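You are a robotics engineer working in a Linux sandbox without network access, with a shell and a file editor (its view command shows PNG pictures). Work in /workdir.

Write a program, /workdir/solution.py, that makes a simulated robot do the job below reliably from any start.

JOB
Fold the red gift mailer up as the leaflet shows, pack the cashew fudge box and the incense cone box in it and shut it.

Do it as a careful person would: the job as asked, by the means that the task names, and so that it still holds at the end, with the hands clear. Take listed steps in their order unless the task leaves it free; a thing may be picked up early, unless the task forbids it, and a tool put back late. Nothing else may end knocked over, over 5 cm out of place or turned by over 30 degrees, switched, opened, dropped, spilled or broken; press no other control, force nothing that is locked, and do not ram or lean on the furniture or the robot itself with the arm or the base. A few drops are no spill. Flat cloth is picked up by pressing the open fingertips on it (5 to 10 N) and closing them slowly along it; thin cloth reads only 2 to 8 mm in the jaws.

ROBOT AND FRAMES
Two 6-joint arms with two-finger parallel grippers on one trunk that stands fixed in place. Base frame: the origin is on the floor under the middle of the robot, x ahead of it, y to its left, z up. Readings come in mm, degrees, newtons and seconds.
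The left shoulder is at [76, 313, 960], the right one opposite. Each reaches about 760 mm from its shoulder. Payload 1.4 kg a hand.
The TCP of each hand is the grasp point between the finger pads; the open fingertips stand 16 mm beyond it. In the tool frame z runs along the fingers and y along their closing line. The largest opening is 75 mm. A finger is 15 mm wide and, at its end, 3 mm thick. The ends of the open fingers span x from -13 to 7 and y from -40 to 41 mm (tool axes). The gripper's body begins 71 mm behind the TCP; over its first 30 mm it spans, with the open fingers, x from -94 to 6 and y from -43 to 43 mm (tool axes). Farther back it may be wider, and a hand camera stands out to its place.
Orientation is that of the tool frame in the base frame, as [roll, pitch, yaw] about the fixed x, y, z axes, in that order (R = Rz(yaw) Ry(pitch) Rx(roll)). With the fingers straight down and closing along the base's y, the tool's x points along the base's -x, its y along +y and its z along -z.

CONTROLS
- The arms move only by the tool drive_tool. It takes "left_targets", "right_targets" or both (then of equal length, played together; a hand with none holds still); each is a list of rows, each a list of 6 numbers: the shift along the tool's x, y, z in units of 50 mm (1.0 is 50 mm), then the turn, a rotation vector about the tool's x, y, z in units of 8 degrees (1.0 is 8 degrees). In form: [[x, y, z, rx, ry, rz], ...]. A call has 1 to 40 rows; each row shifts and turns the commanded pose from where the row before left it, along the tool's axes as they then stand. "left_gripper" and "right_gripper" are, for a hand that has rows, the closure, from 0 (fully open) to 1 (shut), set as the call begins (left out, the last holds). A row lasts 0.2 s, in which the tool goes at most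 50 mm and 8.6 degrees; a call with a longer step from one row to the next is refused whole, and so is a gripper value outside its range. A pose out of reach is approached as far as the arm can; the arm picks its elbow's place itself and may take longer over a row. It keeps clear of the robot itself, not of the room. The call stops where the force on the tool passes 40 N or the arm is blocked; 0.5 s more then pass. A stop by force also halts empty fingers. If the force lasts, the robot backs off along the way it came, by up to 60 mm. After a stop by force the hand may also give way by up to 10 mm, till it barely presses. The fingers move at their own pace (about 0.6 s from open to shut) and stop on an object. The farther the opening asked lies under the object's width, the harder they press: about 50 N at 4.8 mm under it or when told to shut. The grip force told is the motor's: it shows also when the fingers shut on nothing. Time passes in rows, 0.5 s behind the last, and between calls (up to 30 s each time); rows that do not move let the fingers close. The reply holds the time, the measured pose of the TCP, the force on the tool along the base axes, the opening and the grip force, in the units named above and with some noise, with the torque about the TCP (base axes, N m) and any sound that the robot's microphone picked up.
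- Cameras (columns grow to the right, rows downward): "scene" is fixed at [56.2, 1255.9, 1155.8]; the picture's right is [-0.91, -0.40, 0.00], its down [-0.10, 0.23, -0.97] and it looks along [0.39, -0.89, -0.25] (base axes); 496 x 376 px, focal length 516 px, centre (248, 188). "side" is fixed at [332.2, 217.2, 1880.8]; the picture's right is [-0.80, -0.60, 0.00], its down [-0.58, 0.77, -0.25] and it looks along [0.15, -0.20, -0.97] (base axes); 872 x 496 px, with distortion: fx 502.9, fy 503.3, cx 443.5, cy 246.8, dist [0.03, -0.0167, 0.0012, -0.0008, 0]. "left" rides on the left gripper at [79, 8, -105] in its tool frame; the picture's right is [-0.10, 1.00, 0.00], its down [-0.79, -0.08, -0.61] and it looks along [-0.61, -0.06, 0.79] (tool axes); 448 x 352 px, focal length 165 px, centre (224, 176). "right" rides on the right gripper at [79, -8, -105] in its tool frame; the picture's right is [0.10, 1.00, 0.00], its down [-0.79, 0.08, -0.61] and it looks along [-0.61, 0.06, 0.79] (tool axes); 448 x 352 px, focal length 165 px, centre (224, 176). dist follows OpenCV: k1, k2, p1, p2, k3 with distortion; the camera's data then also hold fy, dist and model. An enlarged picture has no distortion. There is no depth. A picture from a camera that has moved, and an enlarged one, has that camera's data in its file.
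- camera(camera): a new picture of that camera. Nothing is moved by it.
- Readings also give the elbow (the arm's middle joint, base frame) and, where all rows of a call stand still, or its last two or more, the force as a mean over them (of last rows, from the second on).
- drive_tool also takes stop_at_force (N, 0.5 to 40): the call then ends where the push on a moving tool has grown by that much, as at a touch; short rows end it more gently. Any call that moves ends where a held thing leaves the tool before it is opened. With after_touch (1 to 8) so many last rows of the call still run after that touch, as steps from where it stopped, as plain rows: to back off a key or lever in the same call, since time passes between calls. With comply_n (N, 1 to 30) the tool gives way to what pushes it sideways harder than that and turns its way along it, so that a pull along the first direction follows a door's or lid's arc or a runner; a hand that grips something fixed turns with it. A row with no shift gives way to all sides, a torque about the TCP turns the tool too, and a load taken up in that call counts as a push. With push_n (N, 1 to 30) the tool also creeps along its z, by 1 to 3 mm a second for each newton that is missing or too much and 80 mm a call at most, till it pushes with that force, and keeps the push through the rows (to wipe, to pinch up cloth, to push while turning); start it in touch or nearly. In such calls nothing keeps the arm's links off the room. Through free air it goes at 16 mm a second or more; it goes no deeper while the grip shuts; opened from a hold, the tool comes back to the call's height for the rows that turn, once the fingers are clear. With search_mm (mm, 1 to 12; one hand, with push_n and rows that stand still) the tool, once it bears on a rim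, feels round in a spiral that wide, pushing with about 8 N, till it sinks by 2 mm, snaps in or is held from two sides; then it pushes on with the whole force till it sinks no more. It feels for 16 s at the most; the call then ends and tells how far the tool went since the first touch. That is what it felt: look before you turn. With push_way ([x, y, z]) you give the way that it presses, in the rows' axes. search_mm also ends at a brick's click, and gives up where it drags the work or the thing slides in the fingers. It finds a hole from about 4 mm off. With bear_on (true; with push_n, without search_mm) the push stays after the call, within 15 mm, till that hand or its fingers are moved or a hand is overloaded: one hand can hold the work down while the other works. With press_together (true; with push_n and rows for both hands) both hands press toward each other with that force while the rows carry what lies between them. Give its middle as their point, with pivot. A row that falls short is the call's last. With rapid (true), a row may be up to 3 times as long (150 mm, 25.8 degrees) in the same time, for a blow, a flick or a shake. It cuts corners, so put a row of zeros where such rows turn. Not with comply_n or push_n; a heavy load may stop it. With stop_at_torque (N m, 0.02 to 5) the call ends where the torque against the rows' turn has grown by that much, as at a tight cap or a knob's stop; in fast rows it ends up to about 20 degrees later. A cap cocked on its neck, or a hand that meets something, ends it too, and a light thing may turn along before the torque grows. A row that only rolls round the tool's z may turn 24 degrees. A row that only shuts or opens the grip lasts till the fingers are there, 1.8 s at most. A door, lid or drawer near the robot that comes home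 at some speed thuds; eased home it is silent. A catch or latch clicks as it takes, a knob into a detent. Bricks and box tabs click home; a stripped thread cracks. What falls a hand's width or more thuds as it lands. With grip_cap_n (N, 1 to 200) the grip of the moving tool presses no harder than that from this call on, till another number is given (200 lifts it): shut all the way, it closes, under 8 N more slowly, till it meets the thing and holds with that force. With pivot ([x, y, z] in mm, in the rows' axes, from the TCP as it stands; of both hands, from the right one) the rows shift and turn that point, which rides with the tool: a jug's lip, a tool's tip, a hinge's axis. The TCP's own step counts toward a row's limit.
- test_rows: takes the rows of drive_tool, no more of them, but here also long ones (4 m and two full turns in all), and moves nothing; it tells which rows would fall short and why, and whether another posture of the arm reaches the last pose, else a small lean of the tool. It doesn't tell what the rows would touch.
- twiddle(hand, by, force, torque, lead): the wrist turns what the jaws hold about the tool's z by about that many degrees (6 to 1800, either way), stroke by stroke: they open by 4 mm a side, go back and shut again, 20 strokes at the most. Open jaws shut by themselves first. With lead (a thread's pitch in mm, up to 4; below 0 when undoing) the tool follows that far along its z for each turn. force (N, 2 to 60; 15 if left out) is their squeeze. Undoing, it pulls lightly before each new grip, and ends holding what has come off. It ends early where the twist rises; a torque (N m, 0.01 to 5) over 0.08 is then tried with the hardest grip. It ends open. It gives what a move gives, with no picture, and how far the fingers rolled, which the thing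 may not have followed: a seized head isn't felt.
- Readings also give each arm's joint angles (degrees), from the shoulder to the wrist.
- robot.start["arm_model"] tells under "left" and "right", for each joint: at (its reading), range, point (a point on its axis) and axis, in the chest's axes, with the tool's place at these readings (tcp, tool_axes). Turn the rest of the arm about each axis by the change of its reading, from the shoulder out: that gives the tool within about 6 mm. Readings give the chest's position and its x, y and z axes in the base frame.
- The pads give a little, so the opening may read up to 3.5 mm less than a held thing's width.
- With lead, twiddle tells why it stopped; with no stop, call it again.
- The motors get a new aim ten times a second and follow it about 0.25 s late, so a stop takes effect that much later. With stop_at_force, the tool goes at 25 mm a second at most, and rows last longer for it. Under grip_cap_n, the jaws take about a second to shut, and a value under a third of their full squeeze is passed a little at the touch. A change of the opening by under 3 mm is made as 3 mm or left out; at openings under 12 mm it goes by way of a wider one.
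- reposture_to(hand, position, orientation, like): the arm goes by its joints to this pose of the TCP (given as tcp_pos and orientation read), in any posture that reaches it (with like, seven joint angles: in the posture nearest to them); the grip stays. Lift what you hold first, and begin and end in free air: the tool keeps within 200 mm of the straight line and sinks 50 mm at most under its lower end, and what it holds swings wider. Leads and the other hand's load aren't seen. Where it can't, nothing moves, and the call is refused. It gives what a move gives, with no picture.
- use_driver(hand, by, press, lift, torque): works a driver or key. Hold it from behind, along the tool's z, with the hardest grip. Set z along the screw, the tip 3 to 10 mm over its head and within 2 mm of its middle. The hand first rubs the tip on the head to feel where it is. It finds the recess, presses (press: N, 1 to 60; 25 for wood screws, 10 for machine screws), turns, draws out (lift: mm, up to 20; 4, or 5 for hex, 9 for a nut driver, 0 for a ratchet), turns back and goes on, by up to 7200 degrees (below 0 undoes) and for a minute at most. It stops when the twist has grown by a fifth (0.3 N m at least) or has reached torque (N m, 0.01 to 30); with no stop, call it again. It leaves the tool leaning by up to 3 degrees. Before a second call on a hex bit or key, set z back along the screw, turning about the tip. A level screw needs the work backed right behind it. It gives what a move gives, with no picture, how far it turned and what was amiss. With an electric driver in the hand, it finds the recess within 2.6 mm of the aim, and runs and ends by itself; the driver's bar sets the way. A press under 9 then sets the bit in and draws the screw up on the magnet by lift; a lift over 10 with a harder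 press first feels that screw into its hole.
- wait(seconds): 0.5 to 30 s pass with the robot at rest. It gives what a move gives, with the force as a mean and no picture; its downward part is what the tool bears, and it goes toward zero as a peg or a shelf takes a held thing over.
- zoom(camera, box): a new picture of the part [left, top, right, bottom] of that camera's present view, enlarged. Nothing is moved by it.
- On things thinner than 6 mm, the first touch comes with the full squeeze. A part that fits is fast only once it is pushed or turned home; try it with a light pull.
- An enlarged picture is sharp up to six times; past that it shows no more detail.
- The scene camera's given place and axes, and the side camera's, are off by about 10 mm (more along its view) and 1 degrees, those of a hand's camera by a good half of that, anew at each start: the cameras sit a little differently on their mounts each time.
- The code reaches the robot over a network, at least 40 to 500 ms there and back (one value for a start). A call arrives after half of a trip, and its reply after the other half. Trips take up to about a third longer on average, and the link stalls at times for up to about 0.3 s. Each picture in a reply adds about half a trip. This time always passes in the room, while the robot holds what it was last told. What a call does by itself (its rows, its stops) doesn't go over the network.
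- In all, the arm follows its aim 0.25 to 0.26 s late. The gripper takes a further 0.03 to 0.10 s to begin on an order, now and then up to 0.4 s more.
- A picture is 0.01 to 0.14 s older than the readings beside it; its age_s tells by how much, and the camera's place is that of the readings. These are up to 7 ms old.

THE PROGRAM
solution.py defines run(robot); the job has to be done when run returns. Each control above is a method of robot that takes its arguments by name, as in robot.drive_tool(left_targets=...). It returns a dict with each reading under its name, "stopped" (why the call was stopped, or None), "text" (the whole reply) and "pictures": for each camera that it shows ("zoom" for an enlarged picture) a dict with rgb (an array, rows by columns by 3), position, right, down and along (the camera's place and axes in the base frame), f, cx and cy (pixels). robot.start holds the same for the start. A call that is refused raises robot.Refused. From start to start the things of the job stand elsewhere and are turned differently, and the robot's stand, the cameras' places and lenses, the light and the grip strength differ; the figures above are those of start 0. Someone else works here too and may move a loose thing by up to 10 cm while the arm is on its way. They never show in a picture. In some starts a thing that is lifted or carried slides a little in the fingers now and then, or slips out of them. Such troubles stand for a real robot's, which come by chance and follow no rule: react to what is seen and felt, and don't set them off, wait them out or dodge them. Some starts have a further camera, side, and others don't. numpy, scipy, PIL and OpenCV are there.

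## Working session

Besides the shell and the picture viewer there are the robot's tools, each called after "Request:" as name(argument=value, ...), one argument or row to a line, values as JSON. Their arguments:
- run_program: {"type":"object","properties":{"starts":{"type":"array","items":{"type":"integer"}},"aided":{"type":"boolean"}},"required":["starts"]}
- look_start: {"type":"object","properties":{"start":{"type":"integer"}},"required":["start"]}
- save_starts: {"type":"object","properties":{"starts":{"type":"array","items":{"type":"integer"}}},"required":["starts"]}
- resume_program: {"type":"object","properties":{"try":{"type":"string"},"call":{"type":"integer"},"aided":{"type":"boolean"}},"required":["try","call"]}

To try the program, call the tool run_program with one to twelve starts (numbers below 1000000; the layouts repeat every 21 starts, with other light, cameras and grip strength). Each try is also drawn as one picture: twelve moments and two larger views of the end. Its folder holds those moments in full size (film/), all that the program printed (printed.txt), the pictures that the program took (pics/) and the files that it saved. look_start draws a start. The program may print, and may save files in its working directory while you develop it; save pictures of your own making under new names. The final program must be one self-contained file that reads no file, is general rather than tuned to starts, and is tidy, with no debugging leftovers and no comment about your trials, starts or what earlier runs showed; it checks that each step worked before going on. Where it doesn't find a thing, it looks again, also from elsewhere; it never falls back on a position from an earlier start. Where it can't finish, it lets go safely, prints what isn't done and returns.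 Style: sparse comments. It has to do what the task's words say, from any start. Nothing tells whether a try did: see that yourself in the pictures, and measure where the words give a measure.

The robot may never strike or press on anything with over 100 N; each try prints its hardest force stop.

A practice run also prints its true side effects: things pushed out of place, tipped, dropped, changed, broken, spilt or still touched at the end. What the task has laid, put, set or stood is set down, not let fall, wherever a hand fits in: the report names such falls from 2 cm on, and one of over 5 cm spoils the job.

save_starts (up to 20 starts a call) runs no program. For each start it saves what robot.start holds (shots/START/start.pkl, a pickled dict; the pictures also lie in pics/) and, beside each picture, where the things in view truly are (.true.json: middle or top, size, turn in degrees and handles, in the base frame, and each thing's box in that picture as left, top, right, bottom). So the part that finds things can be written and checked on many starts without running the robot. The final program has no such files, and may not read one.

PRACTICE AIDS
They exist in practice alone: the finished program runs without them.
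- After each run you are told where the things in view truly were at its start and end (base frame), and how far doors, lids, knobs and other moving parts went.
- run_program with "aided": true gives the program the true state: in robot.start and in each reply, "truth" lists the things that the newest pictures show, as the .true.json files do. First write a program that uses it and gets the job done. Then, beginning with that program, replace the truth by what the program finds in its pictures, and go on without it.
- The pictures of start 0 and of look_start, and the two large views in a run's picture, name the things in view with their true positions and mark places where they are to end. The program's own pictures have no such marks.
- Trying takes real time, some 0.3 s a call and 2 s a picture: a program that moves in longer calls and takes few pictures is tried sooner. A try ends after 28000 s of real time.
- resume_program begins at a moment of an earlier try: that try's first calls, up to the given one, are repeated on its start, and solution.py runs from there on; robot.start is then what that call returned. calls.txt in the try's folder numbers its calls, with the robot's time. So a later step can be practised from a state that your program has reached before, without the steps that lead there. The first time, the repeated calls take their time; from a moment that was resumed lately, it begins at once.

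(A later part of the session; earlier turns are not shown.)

```bash
cd /workdir && cat dev/y1.py
```

```text
def drag(M1):
    M0=J.mailer.place; G=pose(lean(0,0,180),(-137,0,3))
    L.opening=75; L.point=TIP; go(left=shift(0,0,70)@M0@G)
    b.move(L,shift(0,0,8)@M0@G,(M0@G,-20*EZ))
    W=np.array([blend(M0,M1,f)@G for f in np.linspace(0,1,9)]); D=unit(np.gradient(W[:,:3,3],axis=0))
    b.move(L,*[(T,7.5*d-20*EZ) for T,d in zip(W,D)],step=4)
    T=L.tool()@shift(TIP); b.move(L,(T,-14*EZ),T,shift(0,0,70)@T)
    J.mailer.place=flat_pose(*(T@inv(G))[:2,3],yaw_of(T@inv(G)),M0[2,3]); log(mline(J.mailer)); J.look([L])
def hold(a,p,H,f=(0,0,-20)):
    P=J.at; a.opening=0; a.point=TIP
    b.move(a,P((*p,12),H),P((*p,4),H,(0,0,-5)),P((*p,4),H,f))
def release(a,up=90):
    T=a.tool()@shift(a.point); b.move(a,(T,a.force*(0,0,.7)),T,shift(0,0,up)@T)
class Crank:
    def __init__(s,arm,hinge,bearing,edge):
        s.arm=arm; s.C=J.at((*hinge,1.5),about(2,bearing-90)); s.edge=edge-bearing+90; s.s=-cosd(s.edge); s.S=[]
    def Q(s,t,c=0,y=0): return about(2,y*s.s)@lean(90,t,s.edge)@about(1,c)
    def arc(s,a,rr,Q,along=0,across=0,down=0):
        e=vec(0,-cosd(a),sind(a)); n=vec(0,sind(a),cosd(a)); return s.C@pose(s.Q(*Q),rr*e-down*EZ),s.C[:3,:3]@(across*n-along*e)
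    def rep(s):
        p=carry(inv(s.C),s.arm.at()); F=s.C[:3,:3].T@s.arm.push(); e=unit(p*(0,1,1))
        out=(atand(p[2],-p[1]),norm(p[1:]),-F@e,F@(0,e[2],-e[1])); s.S.append('%.1f/%.1f(%.0f,%.1f)'%out); return out
    def flush(s): log(r.n,*s.S); s.S=[]
    def ready(s,length,px=5):
        s.arm.opening=75; s.arm.point=vec(px,-37.5*s.s,16); return s.arc(0,length+8,(5,),down=-60)[0]
    def scoop(s,length,h,N,f=.7,Qs=((3,-25,8),(15,-25,0),(30,-24,-6),(46,-20,-10)),px=-5,q=(4.5,0,6)):
        A=s.arm
        b.move(A,s.ready(length,px),s.arc(0,length+7,q,down=-6)); b.move(A,s.arc(0,length+7,q,0,-2,1.5),s.arc(0,length+1,q,3,-2,1.5),s.arc(0,length-1,q,N,-2,1.5),step=3)
        a,r0,al,ac=s.rep()
        b.move(A,s.arc(0,r0,q,N,0),s.arc(0,r0,q,N,f,-h),step=3); s.rep()
        for q in Qs:
            b.move(A,s.arc(0,r0,q,N,f,-h),turn=3); a,rr,al,ac=s.rep()
        tipzoom(A,60); s.flush(); return rr*cosd(a)<r0-6
def now(k): return r.truth.get(k,{'now':0})['now']
def on(panel,p,Rm):
    return J.mailer.poses()[panel]@pose(Rm,p)
def grab(a,T,opening=45,back=55):
    a.opening=opening; a.point=TIP; J.travel(a,T@shift(0,0,-back)); b.move(a,T,step=8); b.grip(a,0,4); log(r.n,'grab',a.width)
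def letgo(a,opening=40,back=55):
    b.grip(a,opening); b.move(a,a.tool(a.goal)@shift(a.point)@shift(0,0,-back))
def tow(a,M1):
    M0=J.mailer.place; G=inv(M0)@a.tool(a.goal)@shift(a.point)
    b.move(a,*[blend(M0,M1,f)@G for f in np.linspace(0,1,7)[1:]],step=10,turn=5); J.mailer.place=M1
def park(a):
    J.go(a,PARK)
def crease(name,v=0,u=0):
    parent,h,ax,_=PANELS[name]; return J.mailer.poses()[parent]@pose(np.c_[ax,np.cross(EZ,ax),EZ],h+(u,v,0))
def arcp(C,a,rr,Q,f=0):
    return pose(J.mailer.place[:3,:3]@Q,carry(C,rr*vec(0,cosd(a),sind(a)))),C[:3,:3]@vec(0,-sind(a),cosd(a))*f
def arcr(C,A):
    p=carry(inv(C),A.at()); F=C[:3,:3].T@A.push(); e=unit(p*(0,1,1)); log(r.n,'arc %.1f/%.1f x%.0f (%.1f,%.1f)'%(atand(p[2],p[1])%360,norm(p[1:]),p[0],-F@e,F@(0,-e[2],e[1])))
def back():
    P=J.at; U=-40; k=Crank(L,(U,61.5),-90,180); H=lean(90,52,180); R.opening=0; R.point=TIP
    J.travel(L,k.ready(239.3,-5)); J.travel(R,P((U,-22,70),H)); see(); k=Crank(L,(U,61.5),-90,180); hold(R,(U,-22),H,(0,3,-22))
    k.scoop(239.3,12,5,.6)
    b.move(L,*[k.arc(*w) for w in ((8,236,(50,-20,-8),2,1.5),(20,230,(52,-25,-3),1.5,2),(35,222,(50,-25),1,2),(50,220,(45,-25),0,1),(68,220,(45,-25),0,1))],step=8,turn=3); k.rep(); k.flush(); tipzoom(L,150)
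    b.move(L,*[k.arc(a,220,(48,-25)) for a in (55,40,22)],k.arc(22,262,(48,-25))); L.point=TIP; b.grip(L,0); ck('Bup')
    q=(50,-33)
    b.move(L,k.arc(21,262,q),*[k.arc(a,215,q,0,(a-20)/60) for a in np.linspace(21,92,8)],k.arc(90,140,q,1,2),k.arc(88,62,q,2,4)); show('B90',B=90); k.rep(); tipzoom(L,150)
    for i in range(2):
        b.move(L,*[k.arc(a,60,(50-(a-90)/3,-20),0,4.5) for a in np.linspace(100,133,4)],step=6); show('B135',B=135); k.rep(); k.flush(); snap(0,0,80,200)
        b.move(L,*[k.arc(a,60,(50-(a-90)/3,-20),0,(a-70)/20) for a in (115,100,82)],step=8)
    b.move(L,L.tool(L.goal)@shift(0,0,-70)); release(R,70); see()
def front1():
    P=J.at; U=-70; c=Crank(R,(U,-61.5),90,180); H=lean(-90,30,180); L.opening=0; L.point=TIP
    J.travel(L,P((U+10,80,70),H)); J.travel(R,c.ready(63,-5)); J.look(); c=Crank(R,(U,-61.5),90,180); hold(L,(U+10,80),H,(0,-3,-20))
    c.scoop(63,13,5,.7)
    b.move(R,c.arc(0,57,(54,-20,-8),2,.7,-14),c.arc(0,48,(56,-15,-5),1.5,.7,-12),c.arc(0,47,(54,-12,-4),0,0,-6),step=4,turn=3); c.rep(); tipzoom(R,100); sh(R)
    release(L,35); b.move(L,P((U+10,5,40),H)); hold(L,(U+10,5),H,(0,-3,-22)); c.rep()
    b.move(R,c.arc(15,49,(50,-12,-4),1,5),c.arc(28,52,(50,-8,-3),1,6),step=4,turn=3); c.rep(); c.flush(); tipzoom(R,100)
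    b.move(R,c.arc(10,55,(48,)),c.arc(10,75,(48,)),c.arc(40,110,(40,)),step=6); release(L); J.mailer.folds['F']=20
def front2():
    P=J.at; U=-70; c=Crank(R,(U,-61.5),90,180); H=lean(-90,8,180)@about(1,-10); L.opening=R.opening=0; L.point=R.point=TIP
    J.travel(R,c.arc(40,110,(45,))[0]); J.travel(L,P((U+10,25,70),H)); see(); c=Crank(R,(U,-61.5),90,180); hold(L,(U+10,25),H,(0,-2,-20))
    b.move(R,c.arc(12,78,(46,)),c.arc(7,72,(46,)),c.arc(9,58,(46,)))
    way=lambda A,f:[c.arc(a,47,(np.interp(a,(25,90,150),(48,42,42)),),0,np.interp(a,(20,70,120,140),f)) for a in A]
    for i in range(2):
        b.move(R,*way(np.linspace(30+20*i,138,8),(0,0,4,6) if i else (0,3.5,5,6)),step=8); show('F',F=138); c.rep(); c.flush(); tipzoom(R,100)
        b.move(R,*way(np.linspace(120,50,5),(0,0,2,4)),step=12)
    b.move(R,c.arc(50,110,(30,))); release(L,80); see()
def turn(x,y,yaw):
    park(R); grab(L,on('F',(-35,-61.5-42,0),facing((0,1,0),(-1,0,0)))); tow(L,flat_pose(x,y,yaw,J.mailer.place[2,3])); letgo(L); see()
def ear(A,name,top=158,reps=2):
    s=SIDES[name[-1]]; w=WALLS[name[-2]]; C=crease(name,w*(61.5+22)); A.opening=0; A.point=TIP
    Q=lambda a:lean(90+90*s,42,-90)@about(1,np.interp(a,(0,120),(-35,0) if w<0 else (0,-35)))
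    an=np.r_[-55,np.linspace(-25,top,8)]
    W,lack=J.space(A).stroke([shift(0,0,20)@arcp(C,-35,68,Q(a))[0] if a<-50 else arcp(C,a,47,Q(a))[0] for a in an],[J.mailer.bent(**{name:max(a+14,0)}).dots() for a in an],35); log(name,'lack',lack); dbg(name,lack,W)
    F=[arcp(C,a,47,Q(a),1.5*(a>0))[1] for a in an]
    J.travel(A,W[0]); show(name); k=1
    for i in range(reps):
        b.move(A,*list(zip(W,F))[k:],step=10); arcr(C,A); tipzoom(A,120); k=5
        if not i: show('top',**{name:top+7})
        b.move(A,*W[-2:3:-1],step=16)
    b.move(A,W[4]@shift(0,0,-60)); J.mailer.folds[name]=85

def see(arms=None):
    views=[take_view(b,a) for a in arms or (L,R)]
    for k in CREASES: J.mailer.folds[k]=now(k)
    J.mailer,q=fit_mailer(views,J.mailer,{k:2 for k in CREASES if abs(now(k))>3}); log(r.line())
def need(**k):
    for n,v in k.items():
        if now(n)<v: raise Failed(n)
def best(A,T,free=30,m=None,postures=None):
    W,lack=J.space(A,postures=postures).stroke([T],[(m or J.mailer).dots()],free); dbg('best',lack,W); return J.mailer.place[:3,:3].T@W[0][:3,:3]
def jaw(A,o,*way,**k):
    A.opening=o; A.point=vec(A.point[0],np.sign(A.point[1])*o/2,16); b.move(A,*way,**k)
def W(s,v,z,Q,f=(0,0,0)): return J.at((-103.2+s,v,z),Q,f)
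def tz(tag=''):
    r.zoom(camera='left',box=[94,130,354,334]); p=carry(inv(J.mailer.place),L.at()); log(r.n,tag,(p+(103.2,0,0)).round(),(J.mailer.place[:3,:3].T@L.push()).round(),L.width,r.line(('F','B','outerL','topL','innerL','earFL','earBL')))
def pushB():
    P=J.at; pts=[(175,52)]+[(110,a) for a in (52,65,78,90)]; R.opening=0
    T=[P((u,61.5+135*cosd(a)+5,135*sind(a)),lean(170,60,-10)) for u,a in pts]
    T,lack=J.space(R).stroke(T,[J.mailer.bent(B=max(a,60)).dots() for u,a in pts],45); dbg('B',lack,T)
    J.travel(R,T[0]); b.move(R,*T[1:-1],(T[-1],J.mailer.place[:3,:3]@(0,-1,0))); return lambda:b.move(R,*T[-2::-1])
def pushF():
    P=J.at; Q=lean(140,45,-130); T=[P((60,v,z),Q) for v,z in ((-110,90),(-100,42),(-69,45))]; R.opening=0
    T,lack=J.space(R).stroke(T,[J.mailer.bent(F=a).dots() for a in (65,65,90)],35); dbg('F',lack,T)
    J.travel(R,T[0]); b.move(R,T[1],(T[2],J.mailer.place[:3,:3]@(0,2.5,0)),step=8); return lambda:b.move(R,T[1],T[0])
def press(N,tag):
    z=carry(inv(J.mailer.place),L.at())[2]; z=np.clip(z-4,24,62); o=11+np.sqrt(47**2-(68-z)**2)
    jaw(L,o,W(o-3,-12,z,lean(90,26,-90),(0,0,-N)),step=4,rest=3); tz(tag)
def lower(c):
    b.move(c.arm,*[c.arc(*w) for w in ((70,112,(30,-25)),(50,112,(45,-25)),(36,114,(52,-25)),(36,150,(50,-25)))],step=10)
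def outer(A,s):
    c=Crank(A,(s*103.2,0),90+90*s,-90); J.travel(A,c.ready(131.6,-5)); c.scoop(131.6,12,5,.6)
    b.move(A,*[c.arc(*w) for w in ((9,127,(50,-20,-8),2,1.5),(20,118,(52,-25,-3),1.5,2),(35,114,(50,-25),1,2),(50,112,(45,-25),0,1.5),(70,112,(32,-25),0,1.5),(88,112,(25,-25),0,1.5))],step=8,turn=3); c.rep(); c.flush(); tipzoom(A,130)
    lower(c); J.mailer.folds['outer'+'LR'[s>0]]=47
def move(x,y,yaw,u=-25):
    grab(L,on('F',(u,-61.5-42,0),facing((0,1,0),(-1,0,0)))); tow(L,flat_pose(x,y,yaw,J.mailer.place[2,3])); letgo(L); tipzoom(L,170); log(r.line(),'|',mline(J.mailer))
def holdL(u=-35):
    L.opening=0; L.point=TIP; H=best(L,J.at((u,-10,4),lean(50,25,-90))); J.travel(L,J.at((u,-10,70),H)); hold(L,(u,-10),H)
def QA(roll,pitch,yaw=0): return about(0,roll)@about(1,-pitch)@lean(0,0,yaw)
def liftB(A,s,ang=87,N=9,a=70):
    B0=J.mailer.folds['B']; A.opening=60; A.point=TIP
    def T(B,u=55):
        T=J.mailer.bent(B=B).poses()['tuck']@pose(facing((-s*sind(a),-cosd(a),0),(s,-1,0)),(s*u,266,0)); T[:3,:3]=about(2,-s*max(75-B,0))@T[:3,:3]; return T
    J.travel(A,T(B0,125)); b.move(A,T(B0),step=8); J.mailer.folds['B']=ang
    b.move(A,*[T(x) for x in np.linspace(B0,ang,5)[1:]]); b.grip(A,0,4); log('grab',A.width); b.move(A,(T(ang),-N*EZ))
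def servo(A,way,most,tries=3,tol=2):
    way=J.mailer.place[:3,:3]@unit(way)
    for i in range(tries):
        T=A.tool(A.goal)@shift(A.point); e=(T[:3,3]-A.at())@way; log('servo',round(e,1),A.force@way)
        if e<tol or A.force@way>most: return
        b.move(A,(T,A.force+way*min(.2*e,2.5)))
def roll1():
    L.opening=75; L.point=vec(0,-39,16); v=-29
    J.travel(L,W(-150,v,115,QA(14,25))[0]); show('pre')
    b.move(L,W(-135,v,62,QA(14,33)),W(-97,v,56,QA(14,35)),W(-74,v,80,QA(8,35),(.3,0,.3)),W(-42,v,100,QA(8,30),(.6,0,0)),W(-11,v,106,QA(8,25),(1,0,-.5)),step=9); show('90',outerL=90); tz('o90')
    b.move(L,W(9,v,104,QA(10,22),(2.2,0,-2.5)),W(22,v,97,QA(14,20),(2.8,0,-4.5)),W(30,v,87,QA(18,18),(1.5,0,-4.5)),step=5); tz('p60'); servo(L,(.5,0,-1),9); tz('p60'); ck('p60')
def roll2():
    v=-29; p=carry(inv(J.mailer.place),L.at()); s,z=p[0]+103.2,p[2]; f=J.mailer.place[:3,:3].T@L.force; ro=min(atand(z-53,36),45); o=np.hypot(z-53,36)-1.5; log(s,z,ro,o)
    b.move(L,W(s,v,z,QA(ro,18),f),turn=4); tz('rolled')
    jaw(L,(75+o)/2,W(s,v,z,QA(ro,18),f+(0,1,0)),rest=1); jaw(L,o,W(s,v,z,QA(ro,18),f+(0,2,0)),rest=2); tz('F'); show('F',outerL=90,F=88,topL=45,innerL=20); snap(-60,0,50,120); ck('Fup')
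    b.move(L,W(38,v,68,QA(ro-10,10),(0,2,-4.5)),W(38,v,55,QA(ro-10,5),(-.5,2,-5)),step=4); tz('p110'); ck('p110')
def roll3():
    v=-27; f=(-.5,0,-5)
    jaw(L,60,W(38,v,55,QA(25,3),f),rest=1); jaw(L,75,W(38,v,55,QA(20,0),f),rest=1); tz('open')
    b.move(L,*[W(38,v,56,QA(20-y/15,0,y),f) for y in (-30,-60,-90)],turn=5); tz('yawed'); show('yawed',outerL=90,F=88,topL=90,innerL=20); ck('yawed')
def squeeze():
    v=-24; Q=QA(26,0,-90)
    for ph in (125,145,162):
        s=8+35*sind(ph); jaw(L,s+3,W(s,v,68+35*cosd(ph),Q,(0,0,-4.5*sind(ph))),rest=1,step=5); tz(ph)
    jaw(L,0,W(3.5,v,32,Q,(0,0,-2)),rest=4); tz('shut'); show('shut',outerL=90,F=88,topL=90,innerL=90); snap(-60,0,50,120); ck('shut')
def fix():
    snap(0,0,80,220)
    if 'red gift mailer' in r.fresh:
        J.mailer.place=shift(2.5,1.3,.3)@r.mailer()
        for k in CREASES:
            if k in r.fresh: J.mailer.folds[k]=now(k)
    log(mline(J.mailer))
def flatten(c,rr,Q,top=161,t=20):
    A=c.arm; N=10; a=138
    for i in range(7):
        T=c.arc(min(a+6,top),rr,Q)[0]; F=c.C[:3,:3]@(0,sind(t),-cosd(t)); N=min(N+np.clip((top-a)*.5,2,6),32); b.move(A,(T,N*F),rest=1); a,r1,_,_=c.rep()
        if not rr-20<r1<rr+15: c.flush(); raise Failed('slip')
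        if a>top-1 or N>=32: break
    c.flush(); tipzoom(A,100); b.move(A,(c.arc(145,rr,Q)[0],7*F))
def back2():
    P=J.at; U=-40; k=Crank(L,(U,61.5),-90,180); H=lean(90,52,180); R.opening=0; R.point=TIP
    J.travel(L,k.ready(239.3,-5)); J.travel(R,P((U,-22,70),H)); see(); k=Crank(L,(U,61.5),-90,180); hold(R,(U,-22),H,(0,3,-22))
    k.scoop(239.3,12,5,.6)
    b.move(L,*[k.arc(*w) for w in ((8,236,(50,-20,-8),2,1.5),(20,230,(52,-25,-3),1.5,2),(35,222,(50,-25),1,2),(50,220,(45,-25),0,1),(68,220,(45,-25),0,1))],step=8,turn=3); k.rep(); k.flush()
    b.move(L,*[k.arc(a,220,(48,-25)) for a in (55,40,22)],k.arc(22,262,(48,-25))); L.point=TIP; b.grip(L,0); ck('Bup')
    q=(50,-33)
    b.move(L,k.arc(21,262,q),*[k.arc(a,215,q,0,(a-20)/60) for a in np.linspace(21,92,8)],k.arc(90,140,q,1,2),k.arc(88,58,q,2,4)); k.rep()
    b.move(L,*[k.arc(a,55,(50-(a-90)/2,-20+(a-90)/4),(a-90)/20,4.5) for a in np.linspace(100,122,3)],step=6); show('B135',B=125); k.rep(); k.flush(); tipzoom(L,100); ck('B131')
    T=R.tool()@shift(TIP); b.move(R,(T,-14*EZ),T,P((U,-60,35),H),P((U,-140,60),lean(90,58,180)),P((U+60,-215,70),lean(90,40,180))); show('out',B=135); k.rep(); J.mailer.folds['B']=150; park(R)
    b.move(L,k.arc(135,55,(28,-9),2.5,6),step=6); k.rep(); flatten(k,55,(20,-5)); show('B161',B=161,earBL=-75,earBR=-75)
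    b.move(L,*[k.arc(a,55,(50-(a-80)/2,-15),(a-85)/25,(a-85)/16) for a in (130,115,100,85)],k.arc(65,65,(50,-20)),step=6)
    b.move(L,L.tool(L.goal)@shift(0,0,-50)); J.mailer.folds|=dict(B=85,earBL=-39,earBR=-39); fix()
def front3():
    P=J.at; U=-25; c=Crank(R,(U,-61.5),90,180); L.opening=R.opening=0; L.point=R.point=TIP; H=lean(25,12,180)
    J.travel(R,c.arc(40,110,(45,))[0]); J.travel(L,P((-62,12,75),H)); hold(L,(-62,12),H,(0,-2,-20)); show('hold',F=100); show('hold',F=112)
    b.move(R,c.arc(12,78,(48,)),c.arc(7,72,(48,)),c.arc(9,58,(48,)))
    b.move(R,c.arc(10,50,(51,-4))); crank(c,np.linspace(28,136,7),48,lambda a:(52,-4),4.5); b.move(R,(c.arc(141,50,(50,-4))[0],c.C[:3,:3]@(0,4,-11))); c.rep(); c.flush(); show('F',F=141); tipzoom(R,100); ck('F140'); need(F=130)
    T=L.tool()@shift(TIP); b.move(L,(T,-14*EZ),T,P((-75,5,80),H),P((-140,0,130),lean(19,5,180))); c.rep()
    flatten(c,52,(34,-4)); show('F161',F=161,earFL=-75,earFR=-75)
    b.move(R,*[c.arc(a,50,(40,-4),(a-85)/25,(a-85)/14) for a in (130,115,100,85)],c.arc(60,55,(40,)),step=6)
    b.move(R,c.arc(60,110,(30,))); J.mailer.folds|=dict(F=85,earFL=-39,earFR=-39); fix()
def crank(c,A,rr,Q,f,most=11):
    for a in A:
        for i in range(3):
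            b.move(c.arm,c.arc(a,rr,Q(a),0,f),step=7); am,rm,_,_=c.rep(); f=np.clip(f+.15*np.radians(a-am)*rr,0,most); c.S.append('f%.1f'%f)
< truncated lines 204-259 >
...*(61.5+(z or np.interp(a,(20,65,top),(13,21,10))))),a,rr or np.interp(a,(20,100),(43,38)),tl(*[np.interp(a,K[:,0],k) for k in K.T[1:]]),f*np.clip((a-a0)/50,0,1))
    J.travel(A,shift(0,0,25)@W(a0-30,47)[0]); an=np.arange(top,a0-25,-20.)[::-1]; S=[]
    for a in an:
        b.follow(A,W(a)); p=carry(inv(C),A.at()); S.append('%.0f/%.0f/%.0f:%.1f'%(atand(p[2],p[1]),norm(p[1:]),abs(p[0]),norm(A.push())))
        if int(top-a) in(0,140): show(a,**{name:a+8})
    log(name,*S); tipzoom(A,120)
    b.move(A,*[W(a,rr,0,10) for a in np.linspace(top-15,50,5)],shift(0,0,70)@W(45,55)[0],step=12); J.mailer.folds[name]=88; tipzoom(A,150); need(**{name:70})
def holdR():
    R.opening=0; R.point=TIP; H=tl(-28,8,-140); J.travel(R,J.at((25,-15,90),H)); hold(R,(25,-15),H,(-2,0,-20)); show('holdR')
def untl(T):
    Q=J.mailer.place[:3,:3].T@T[:3,:3]; t=np.degrees(np.arccos(-Q[2,2]))*unit(Q[:2,2]); E=rot((t[1],-t[0],0)).T@Q; return '(%.0f,%.0f,%.0f)'%(*t,yaw_of(E))
def earplan(A,name,top=160):
    s=SIDES[name[-1]]; w=WALLS[name[-2]]; A.opening=0; A.point=TIP; a0=J.mailer.folds[name]; K=vec(EARS[name]); an=np.arange(top,a0-25,-20.)[::-1]
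    W=lambda a,rr,z:arcp(crease(name,w*(61.5+z)),a,rr,tl(*[np.interp(a,K[:,0],k) for k in K.T[1:]]),np.clip((a-a0)/50,0,1))
    return np.r_[a0-30,an],[W(a0-30,47,38)]+[W(a,np.interp(a,(20,100),(43,38)),np.interp(a,(20,65,top),(13,21,10))) for a in an]
def earq(A,*names): return [A.angles(T@shift(-TIP)) for n in names for T,_ in earplan(A,n)[1]]
def ear3(A,name,top=160):
    an,W=earplan(A,name,top); O=b.other(A); a0=J.mailer.folds[name]; C=crease(name,WALLS[name[-2]]*61.5)
    Ts=ease(A,[T for T,_ in W],[J.mailer.bent(**{name:max(a+8,a0)}) for a in an],O,[O.goal]); W=list(zip(Ts,[F for _,F in W])); S=[]; say(name,*[untl(T) for T in Ts[::2]],untl(Ts[-1]))
    J.travel(A,Ts[0])
    for a,w in zip(an[1:],W[1:]):
        b.follow(A,w); p=carry(inv(C),A.at()); S.append('%.0f/%.0f/%.0f:%.1f'%(atand(p[2],p[1]),norm(p[1:]),abs(p[0]),norm(A.push())))
        if int(top-a) in(0,140): show(a,A,**{name:a+8})
    log(name,*S); tipzoom(A,120)
    back=[shift(0,0,max(Ts[-1][2,3]-T[2,3],-5)*(a>85))@T for a,T in zip(an,Ts) if a>45][::-1]
    b.move(A,*back,shift(0,0,60)@back[-1]@shift(0,0,-20),step=12); J.mailer.folds[name]=88; tipzoom(A,150); need(**{name:70})
def holder(A,p,H,qs,N=20):
    A.opening=0; A.point=TIP; T=ease(A,[J.at((*p,4),H)],[J.mailer],b.other(A),qs+[b.other(A).goal],45)[0]; H=J.mailer.place[:3,:3].T@T[:3,:3]; say('hold',untl(T))
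    J.travel(A,J.at((*p,90),H)); hold(A,p,H,(2*A.side,0,-N)); show('hold',A)
def say(*a): log(*a)
def clamp(A,u,t):
    grab(A,J.at((u,-61.5,40),tl(t,0,180 if A is L else 0)),40,50); show('clamp',A)
def tow2(A,x,y,yaw):
    M0=J.mailer.place; M1=flat_pose(x,y,yaw,M0[2,3]); G=inv(M0)@A.tool(A.goal)@shift(A.point)
    b.move(A,*[blend(M0,M1,f)@G for f in np.linspace(0,1,7)],step=10,turn=5); J.mailer.place=M1; show('tow',A)
def bear(A,f=(0,0,-15)):
    b.move(A,(A.tool(A.goal)@shift(A.point),J.mailer.place[:3,:3]@f))
def roll(A,n):
    s=SIDES[n]; v=-8; A.opening=56; A.point=vec(0,s*28,16); keys=['F','B']+[k+n for k in('outer','top','inner','earF','earB')]
    W=lambda d,z,t=0,f=(0,0):J.at((s*(103.2-d),v,z),about(1,s*t)@lean(90,26,-90),(-s*f[0],0,f[1]))
    def rep(tag,z=1):
        if z: r.zoom(camera=A.name,box=[94,130,354,334])
        p=carry(inv(J.mailer.place),A.at()); F=J.mailer.place[:3,:3].T@A.push(); log(r.n,tag,'%.0f,%.0f,%.0f'%(103.2-s*p[0],p[1],p[2]),(F*(-s,1,1)).round(),A.width,r.line(keys) if z else '')
    t0=12*(s>0)
    J.travel(A,W(-140,110,25)[0]); b.move(A,W(-128,64,28),W(-99,60,28),W(-76,82,28,(.3,.3)),W(-44,100,24,(.6,0)),W(-8,105,18,(1,-.5)),step=9); show('90',A,**{'outer'+n:90}); rep('o90')
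    for w in (W(10,104,14,(2.2,-2)),W(24,98,8+t0/2,(2.8,-3.5)),W(35,88,4+t0,(2,-4)),W(41,76,t0,(1,-4)),W(42,65,t0,(0,-4))): b.follow(A,w,most=5,step=5); rep('over',0)
    rep('over'); show('over',A,**{'outer'+n:90,'top'+n:50,'inner'+n:45}); ck('over'+n); need(**{'outer'+n:80})
    for ph in (115,135,150,162):
        d=8+35*sind(ph); A.opening=d+3; A.point=vec(0,s*A.opening/2,16); b.move(A,W(d,68+35*cosd(ph),t0*sind(ph),(0,-4*sind(ph))),rest=1,step=5); rep(ph)
    A.opening=5; A.point=TIP; b.move(A,W(3.5,32),rest=4); rep('shut'); show('shut',A,**{'outer'+n:90,'top'+n:90,'inner'+n:90}); ck('shut'+n)
    b.grip(A,40); b.move(A,W(3.5,110)); J.mailer.folds|={k:90 for k in keys}; rep('free')
def seat(A,n):
    s=SIDES[n]; A.opening=0; A.point=TIP; Q=tl(0,24,-90)
    W=lambda z,N=0:J.at((s*98,0,z),Q,(0,0,-N))
    b.move(A,W(90),W(70),step=6); b.settle(A); sh(A); tipzoom(A,40)
    for N in (6,14,24): b.move(A,W(66,N),rest=1); sh(A); tipzoom(A,40)
    b.move(A,W(66),W(100)); tipzoom(A,60)
def peek(A,p,half=38):
    v=View(CAMS[A.name]); v.T=A.eye(); x,y=v.project(carry(J.mailer.place,p)); r.zoom(camera=A.name,box=[int(x-half),int(y-half*.786),int(x+half),int(y+half*.786)])
def rollW(n,v=-8):
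    s=SIDES[n]; return lambda d,z,t=0,f=(0,0):J.at((s*(103.2-d),v,z),about(1,s*t)@lean(90,26,-90),(-s*f[0],0,f[1]))
def rollrep(A,n,tag,z=1):
    s=SIDES[n]; keys=['F','B']+[k+n for k in('outer','top','inner','earF','earB')]
    if z: r.zoom(camera=A.name,box=[94,130,354,334])
    p=carry(inv(J.mailer.place),A.at()); F=J.mailer.place[:3,:3].T@A.push(); log(r.n,tag,'%.0f,%.0f,%.0f'%(103.2-s*p[0],p[1],p[2]),(F*(-s,1,1)).round(),A.width,b.reply[A.name+'_gripper_force'],r.line(keys) if z else '')
def rollA(A,n):
    s=SIDES[n]; A.opening=56; A.point=vec(0,s*28,16); W=rollW(n); t0=12*(s>0)
    J.travel(A,W(-140,110,25)[0]); b.move(A,W(-128,64,28),W(-99,60,28),W(-76,82,28,(.3,.3)),W(-44,100,24,(.6,0)),W(-8,105,18,(1,-.5)),step=9); show('90',A,**{'outer'+n:90}); rollrep(A,n,'o90')
    for w in (W(10,104,14,(2.2,-2)),W(24,98,8+t0/2,(2.8,-3.5)),W(35,88,4+t0,(2,-4)),W(41,76,t0,(1,-4)),W(42,65,t0,(0,-4))): b.follow(A,w,most=5,step=5); rollrep(A,n,'over',0)
    rollrep(A,n,'over'); show('over',A,**{'outer'+n:90,'top'+n:50,'inner'+n:45}); ck('over'+n); need(**{'outer'+n:80})
def rollB(A,n):
    s=SIDES[n]; W=rollW(n); t0=12*(s>0)
    for ph in (115,135,150,162):
        d=8+35*sind(ph); A.opening=d+3; A.point=vec(0,s*A.opening/2,16); b.move(A,W(d,68+35*cosd(ph),t0*sind(ph),(0,-4*sind(ph))),rest=1,step=5); rollrep(A,n,ph,0)
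    W=rollW(n,-2); b.heard=''; A.point=TIP
    for z in (19,35,19,35):
        A.opening=28; b.move(A,W(5,z),step=8,rest=1); b.grip(A,8,5); rollrep(A,n,'shut'); show('shut',A,**{'outer'+n:90,'top'+n:90,'inner'+n:90})
        b.move(A,W(3.5,z-8,0,(0,-11)),step=3,rest=1); rollrep(A,n,'down'); b.move(A,W(3.5,z-4))
        if b.heard.count('click')>1: break
    b.grip(A,36); b.move(A,W(3.5,110)); J.mailer.folds|={k+n:90 for k in('outer','top','inner','earF','earB')}; rollrep(A,n,'free')
ITEMS={'cashew fudge box':((115,52,18),24,21),'incense cone box':((100,40,17),-26,-9)}
def pack(name):
    size,v,g=ITEMS[name]; r.camera(camera='side'); t=r.truth[name]; I=flat_pose(t['centre'][0]+2.5,t['centre'][1]+1.3,t['yaw'],744.3); A=R; A.point=TIP
    for be,fl in [(be,fl) for be in(24,30,36) for fl in(0,180)]:
        G=pose(tl(-be,0,0),(-4,0,7)); T=I@flat_pose(0,0,fl)@G
        if room_in_joints(A.angles(vec([T,shift(0,0,50)@T])@shift(-TIP))).min()>10: break
    A.opening=75; J.travel(A,shift(0,0,45)@T); b.move(A,T,step=8); b.settle(A); sh(A); b.grip(A,0,7,grip_cap_n=12); log(r.n,'pick',be,A.width,b.reply['right_gripper_force']); tipzoom(A,130)
    A.load=np.c_[carry(shift(TIP)@inv(G),block(np.linspace(-45,45,5),(-14,14),[9])),[15]*10]
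    b.move(A,shift(0,0,60)@T); P=lambda dv,z,g:J.at((0,v+dv,3+z+size[1]/2*abs(sind(g))+9*cosd(g)),about(0,g))@shift(0,0,-9)@G
    J.travel(A,P(-12*(g>0),85,g)); tipzoom(A,130); show('above',A); b.move(A,P(-4*(g>0),30,g),P(0,6,g),step=8); b.settle(A); sh(A); b.move(A,(P(0,0,g),-3*EZ),step=3); sh(A); show('in',A); tipzoom(A,130); log(r.truth[name])
    A.load=A.load[:0]; b.grip(A,size[1]+6,4,grip_cap_n=200); b.move(A,P(-2*(g>0),20,g),P(-12*(g>0),85,g),step=8); tipzoom(A,150); log(r.line(['B']),r.truth[name],carry(inv(r.mailer()),r.truth[name]['centre']))
EARS['wingL']=[(-30,20,-8,-75),(0,25,-10,-75),(40,28,-5,-60),(80,28,5,-45),(120,25,18,-30),(145,25,28,-15),(170,25,35,-15)]
EARS['wingR']=[(-30,-40,-10,-150),(0,-45,-15,-150),(40,-35,-5,-150),(80,-28,5,-150),(120,-25,20,-140),(145,-25,30,-135),(170,-30,40,-145)]
def wing(A,name,top=165):
    A.opening=0; A.point=TIP; K=vec(EARS[name]); an=np.r_[-30,-30,np.arange(0,top+1,15.)]; O=b.other(A); C=crease(name,124.6+50)
    W=[arcp(crease(name,124.6+50+40*(i==0)),a,38,tl(*[np.interp(a,K[:,0],k) for k in K.T[1:]]),np.interp(a,(0,30,60),(0,4,3))) for i,a in enumerate(an)]
    Ts=ease(A,[T for T,_ in W],[J.mailer.bent(**{name:max(a+8,0)}) for a in an],O,[O.goal]); W=list(zip(Ts,[F for _,F in W])); say(name,*[untl(T) for T in Ts[::2]],untl(Ts[-1]))
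    J.travel(A,Ts[0])
    for a,w in zip(an[1:],W[1:]):
        b.follow(A,w,most=5); p=carry(inv(C),A.at())
        if a in(15,30,45,75,120,165): r.zoom(camera=A.name,box=[74,100,374,336]); show(a,A,**{name:a+8})
        log(a,'%.0f/%.0f/%.0f:%.1f'%(atand(p[2],p[1]),norm(p[1:]),p[0],norm(A.push())),r.line([name,'lid','B']) if r.fresh else '')
    b.move(A,(Ts[-1],2*W[-1][1]),rest=1); r.zoom(camera=A.name,box=[74,100,374,336]); log(r.line([name,'lid','B']))
    back=[T for a,T in zip(an,Ts) if a>45][::-1]
    b.move(A,*back,back[-1]@shift(0,0,-40),step=12); J.mailer.folds[name]=90; r.zoom(camera=A.name,box=[74,100,374,336]); log(r.line([name,'lid','B'])); need(**{name:80})
def lidrep(tag,A=None):
    if A: r.zoom(camera=A.name,box=[74,100,374,336])
    else: snap(0,0,90,150)
    log(r.n,tag,r.line(['F','B','lid','tuck','wingL','wingR']),*[(J.mailer.place[:3,:3].T@a.push()).round() for a in(L,R)])
def tuck(top=80,al=75):
    T=lambda t:J.mailer.bent(tuck=t).poses()['tuck']@pose(facing((-sind(al),-cosd(al),0),(cosd(al),-sind(al),0)),(58,244+26,0)); F=lambda *f:J.mailer.place[:3,:3]@f
    grab(R,T(0),45,60); b.move(R,(T(0),F(0,0,-8)),(T(25),F(0,2.5,-8)),turn=4); lidrep(25); b.move(R,(T(50),F(0,1.5,-8)),(T(top),F(0,1.5,-8)),turn=4); lidrep(top); show('tuck',R,tuck=top)
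    b.move(R,(T(60),F(0,.5,-6)),T(42)); J.mailer.folds['tuck']=42; letgo(R,30,60); lidrep('free')
def shut():
    L.opening=R.opening=0; L.point=R.point=TIP; Q=J.mailer.place[:3,:3]
    def onT(th,t,f=0,off=0):
        P=J.mailer.bent(lid=th,tuck=t).poses()['tuck']; return pose(Q@tl(8,np.interp(th+t,(40,90,130,180),(6,10,18,32)),180),carry(P,(-40,244+37,-2.5-off))),P[:3,2]*f
    def onL(th,f=0,off=0,s=60):
        P=J.mailer.bent(lid=th).poses()['lid']; return pose(Q@tl(np.interp(th,(0,60),(-55,-38)),np.interp(th,(0,60),(-12,-3)),np.interp(th,(0,60),(-150,-140))),carry(P,(60,124.6+s,-4-off))),P[:3,2]*f
    t0=J.mailer.folds['tuck']; J.travel(R,onL(0,0,18)[0]); J.travel(L,onT(0,t0,0,25)[0]); show('pre')
    b.follow(L,*[onT(3,t,np.interp(t,(t0,80),(0,4))) for t in np.linspace(t0,120,6)]); lidrep('t120'); show('t120',lid=3,tuck=120); ck('t120')
    for th in(10,20,30,40,50,58,66):
        b.drive({L:b.track(L,[onT(th,118,4)],8),R:b.track(R,[onL(th,np.interp(th,(0,20,35),(0,6,4)))],4)},fade=25)
        for A in(L,R): A.bias=np.clip(A.bias+.6*(A.goal-A.q),*np.outer((-1,1),3*norm(A.lever(A.q,A.point))/STIFFNESS+.3))
        lidrep(th)
        if th in(30,66): show(th,lid=th,tuck=118)
    ck('in'); b.drive({L:b.track(L,[onT(68,105,2),onT(66,100,0,25)],6),R:b.track(R,[onL(72,5)],1)}); lidrep('off')
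    b.move(L,shift(0,0,60)@onT(66,100,0,25)[0])
    for f in(7,13,20): b.move(R,onL(90,f),step=4,rest=1); lidrep(f)
    b.move(R,onL(90),onL(90,0,60)); lidrep('end')
def shut():
    L.opening=R.opening=0; L.point=R.point=TIP; Q=J.mailer.place[:3,:3]; rr=36
    def onT(th,t,Mt=0,Ml=0,off=0):
        P=J.mailer.bent(lid=th,tuck=t).poses()['tuck']; a=rr*vec(cosd(th+t),sind(th+t)); f=-1000*np.linalg.solve([a,a+119.5*vec(cosd(th),sind(th))],(Mt,Ml))
        return pose(Q@tl(12,np.interp(th+t,(40,90,130,180),(6,10,18,32)),180),carry(P,(-12,244+rr,-2.5-off))),Q@(0,*f)
    def onL(th,f=(0,0),off=0,s=32):
        P=J.mailer.bent(lid=th).poses()['lid']; return pose(Q@tl(-53,0,-55),carry(P,(15,124.6+s,-4-off))),Q@(0,*f)
    t0=J.mailer.folds['tuck']; J.travel(R,J.at((130,85,115),tl(-53,0,-55))); J.travel(L,onT(0,t0,off=25)[0]); show('pre')
    b.follow(L,*[onT(3*(t>t0),t,np.interp(t,(t0,80),(0,.27)),.05*(t>t0)) for t in np.linspace(t0,122,6)]); lidrep('t120'); show('t120',lid=3,tuck=120)
    b.follow(L,onT(8,105,.19,.15),onT(18,95,.15,.3),onT(28,88,.12,.33),onT(40,85,.1,.25)); lidrep('l40'); ck('l40')
    b.move(R,onL(40,off=14),onL(40,(-.5,-1)))
    for th,t in((44,100),(48,113),(55,116),(61,116),(68,114)):
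        w=onT(th,t,.27*(t-68)/54,.1); b.pursue({L:w,R:onL(th,(-w[1]@Q[:,1],-4))}); lidrep(th); show(th,lid=th,tuck=t)
    ck('in'); b.pursue({L:onT(70,100),R:onL(73,(-1,-10))},step=4); b.move(L,onT(66,100,off=25)); lidrep('off')
    H=tl(12,15,180); b.move(L,J.at((-12,-70,135),H),J.at((-12,-40,125),H),J.at((-12,-40,85),H,(0,0,-3)),step=8); lidrep('press')
    b.move(R,onL(80),J.at((130,70,130),tl(-53,0,-55)))
    for f in(7,14,24): b.move(L,J.at((-12,-45,66),H,(0,0,-f)),step=4,rest=1); lidrep(f)
    release(L); lidrep('end')
def onT(th,t,N=0,k=0,off=0,rr=40):
    Q=J.mailer.place[:3,:3]; P=J.mailer.bent(lid=th,tuck=t).poses()['tuck']
    return pose(Q@tl(12,np.interp(th+t,(40,90,130,180),(3,10,18,32)),180),carry(P,(-12,244+rr,-2.5-off))),P[:3,:3]@(0,k,N)
def onL(th,f=(0,0),off=0,s=32):
    Q=J.mailer.place[:3,:3]; P=J.mailer.bent(lid=th).poses()['lid']; return pose(Q@tl(-53,0,-55),carry(P,(15,124.6+s,-4-off))),Q@(0,*f)
def lidrep(tag,A=None):
    snap(0,0,90,150); m=Mailer(shift(2.5,1.3,.3)@r.mailer(),{k:now(k) for k in('B','lid','tuck')}).poses()['tuck']
    log(r.n,tag,r.line(['lid','tuck']),*[(J.mailer.place[:3,:3].T@a.push()).round() for a in(L,R)],(carry(inv(m),L.at())-(0,244,0)).round(),(m[:3,:3].T@L.push())[1:])
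def shut1():
    L.opening=R.opening=0; L.point=R.point=TIP
    t0=J.mailer.folds['tuck']; J.travel(R,J.at((130,85,115),tl(-53,0,-55))); J.travel(L,onT(0,t0,off=25)[0]); show('pre')
    for w in((0,t0),(6,60,2.5,-.5),(10,78,5,-1),(9,95,6.5,-1),(5,110,6.5),(3,122,6.5,1),(8,105,4.5,1),(18,95,3.5,1.7),(28,88,3,1.7),(40,85,2.5,1.2)): b.follow(L,onT(*w)); lidrep(w)
    ck('l40'); need(tuck=75,lid=30)
def shut2():
    Q=J.mailer.place[:3,:3]; b.move(R,onL(40,off=14),onL(40,(-.5,-1)))
    for th,t in((44,100),(48,113),(55,116),(61,116),(68,114)):
        w=onT(th,t,6.5*(t-68)/54,.8); b.pursue({L:w,R:onL(th,(-w[1]@Q[:,1],-4))}); lidrep(th); show(th,lid=th,tuck=t)
    ck('in'); need(tuck=95,lid=60); b.pursue({L:onT(70,100),R:onL(73,(-1,-10))},step=4); b.move(L,onT(66,100,off=25)); lidrep('off')
    H=tl(12,15,180); b.move(L,J.at((-12,-70,135),H),J.at((-12,-40,125),H),J.at((-12,-40,85),H,(0,0,-3)),step=8); lidrep('press')
    b.move(R,onL(80),J.at((130,70,130),tl(-53,0,-55)))
    for f in(7,14,24): b.move(L,J.at((-12,-45,66),H,(0,0,-f)),step=4,rest=1); lidrep(f)
    release(L); lidrep('end')
```

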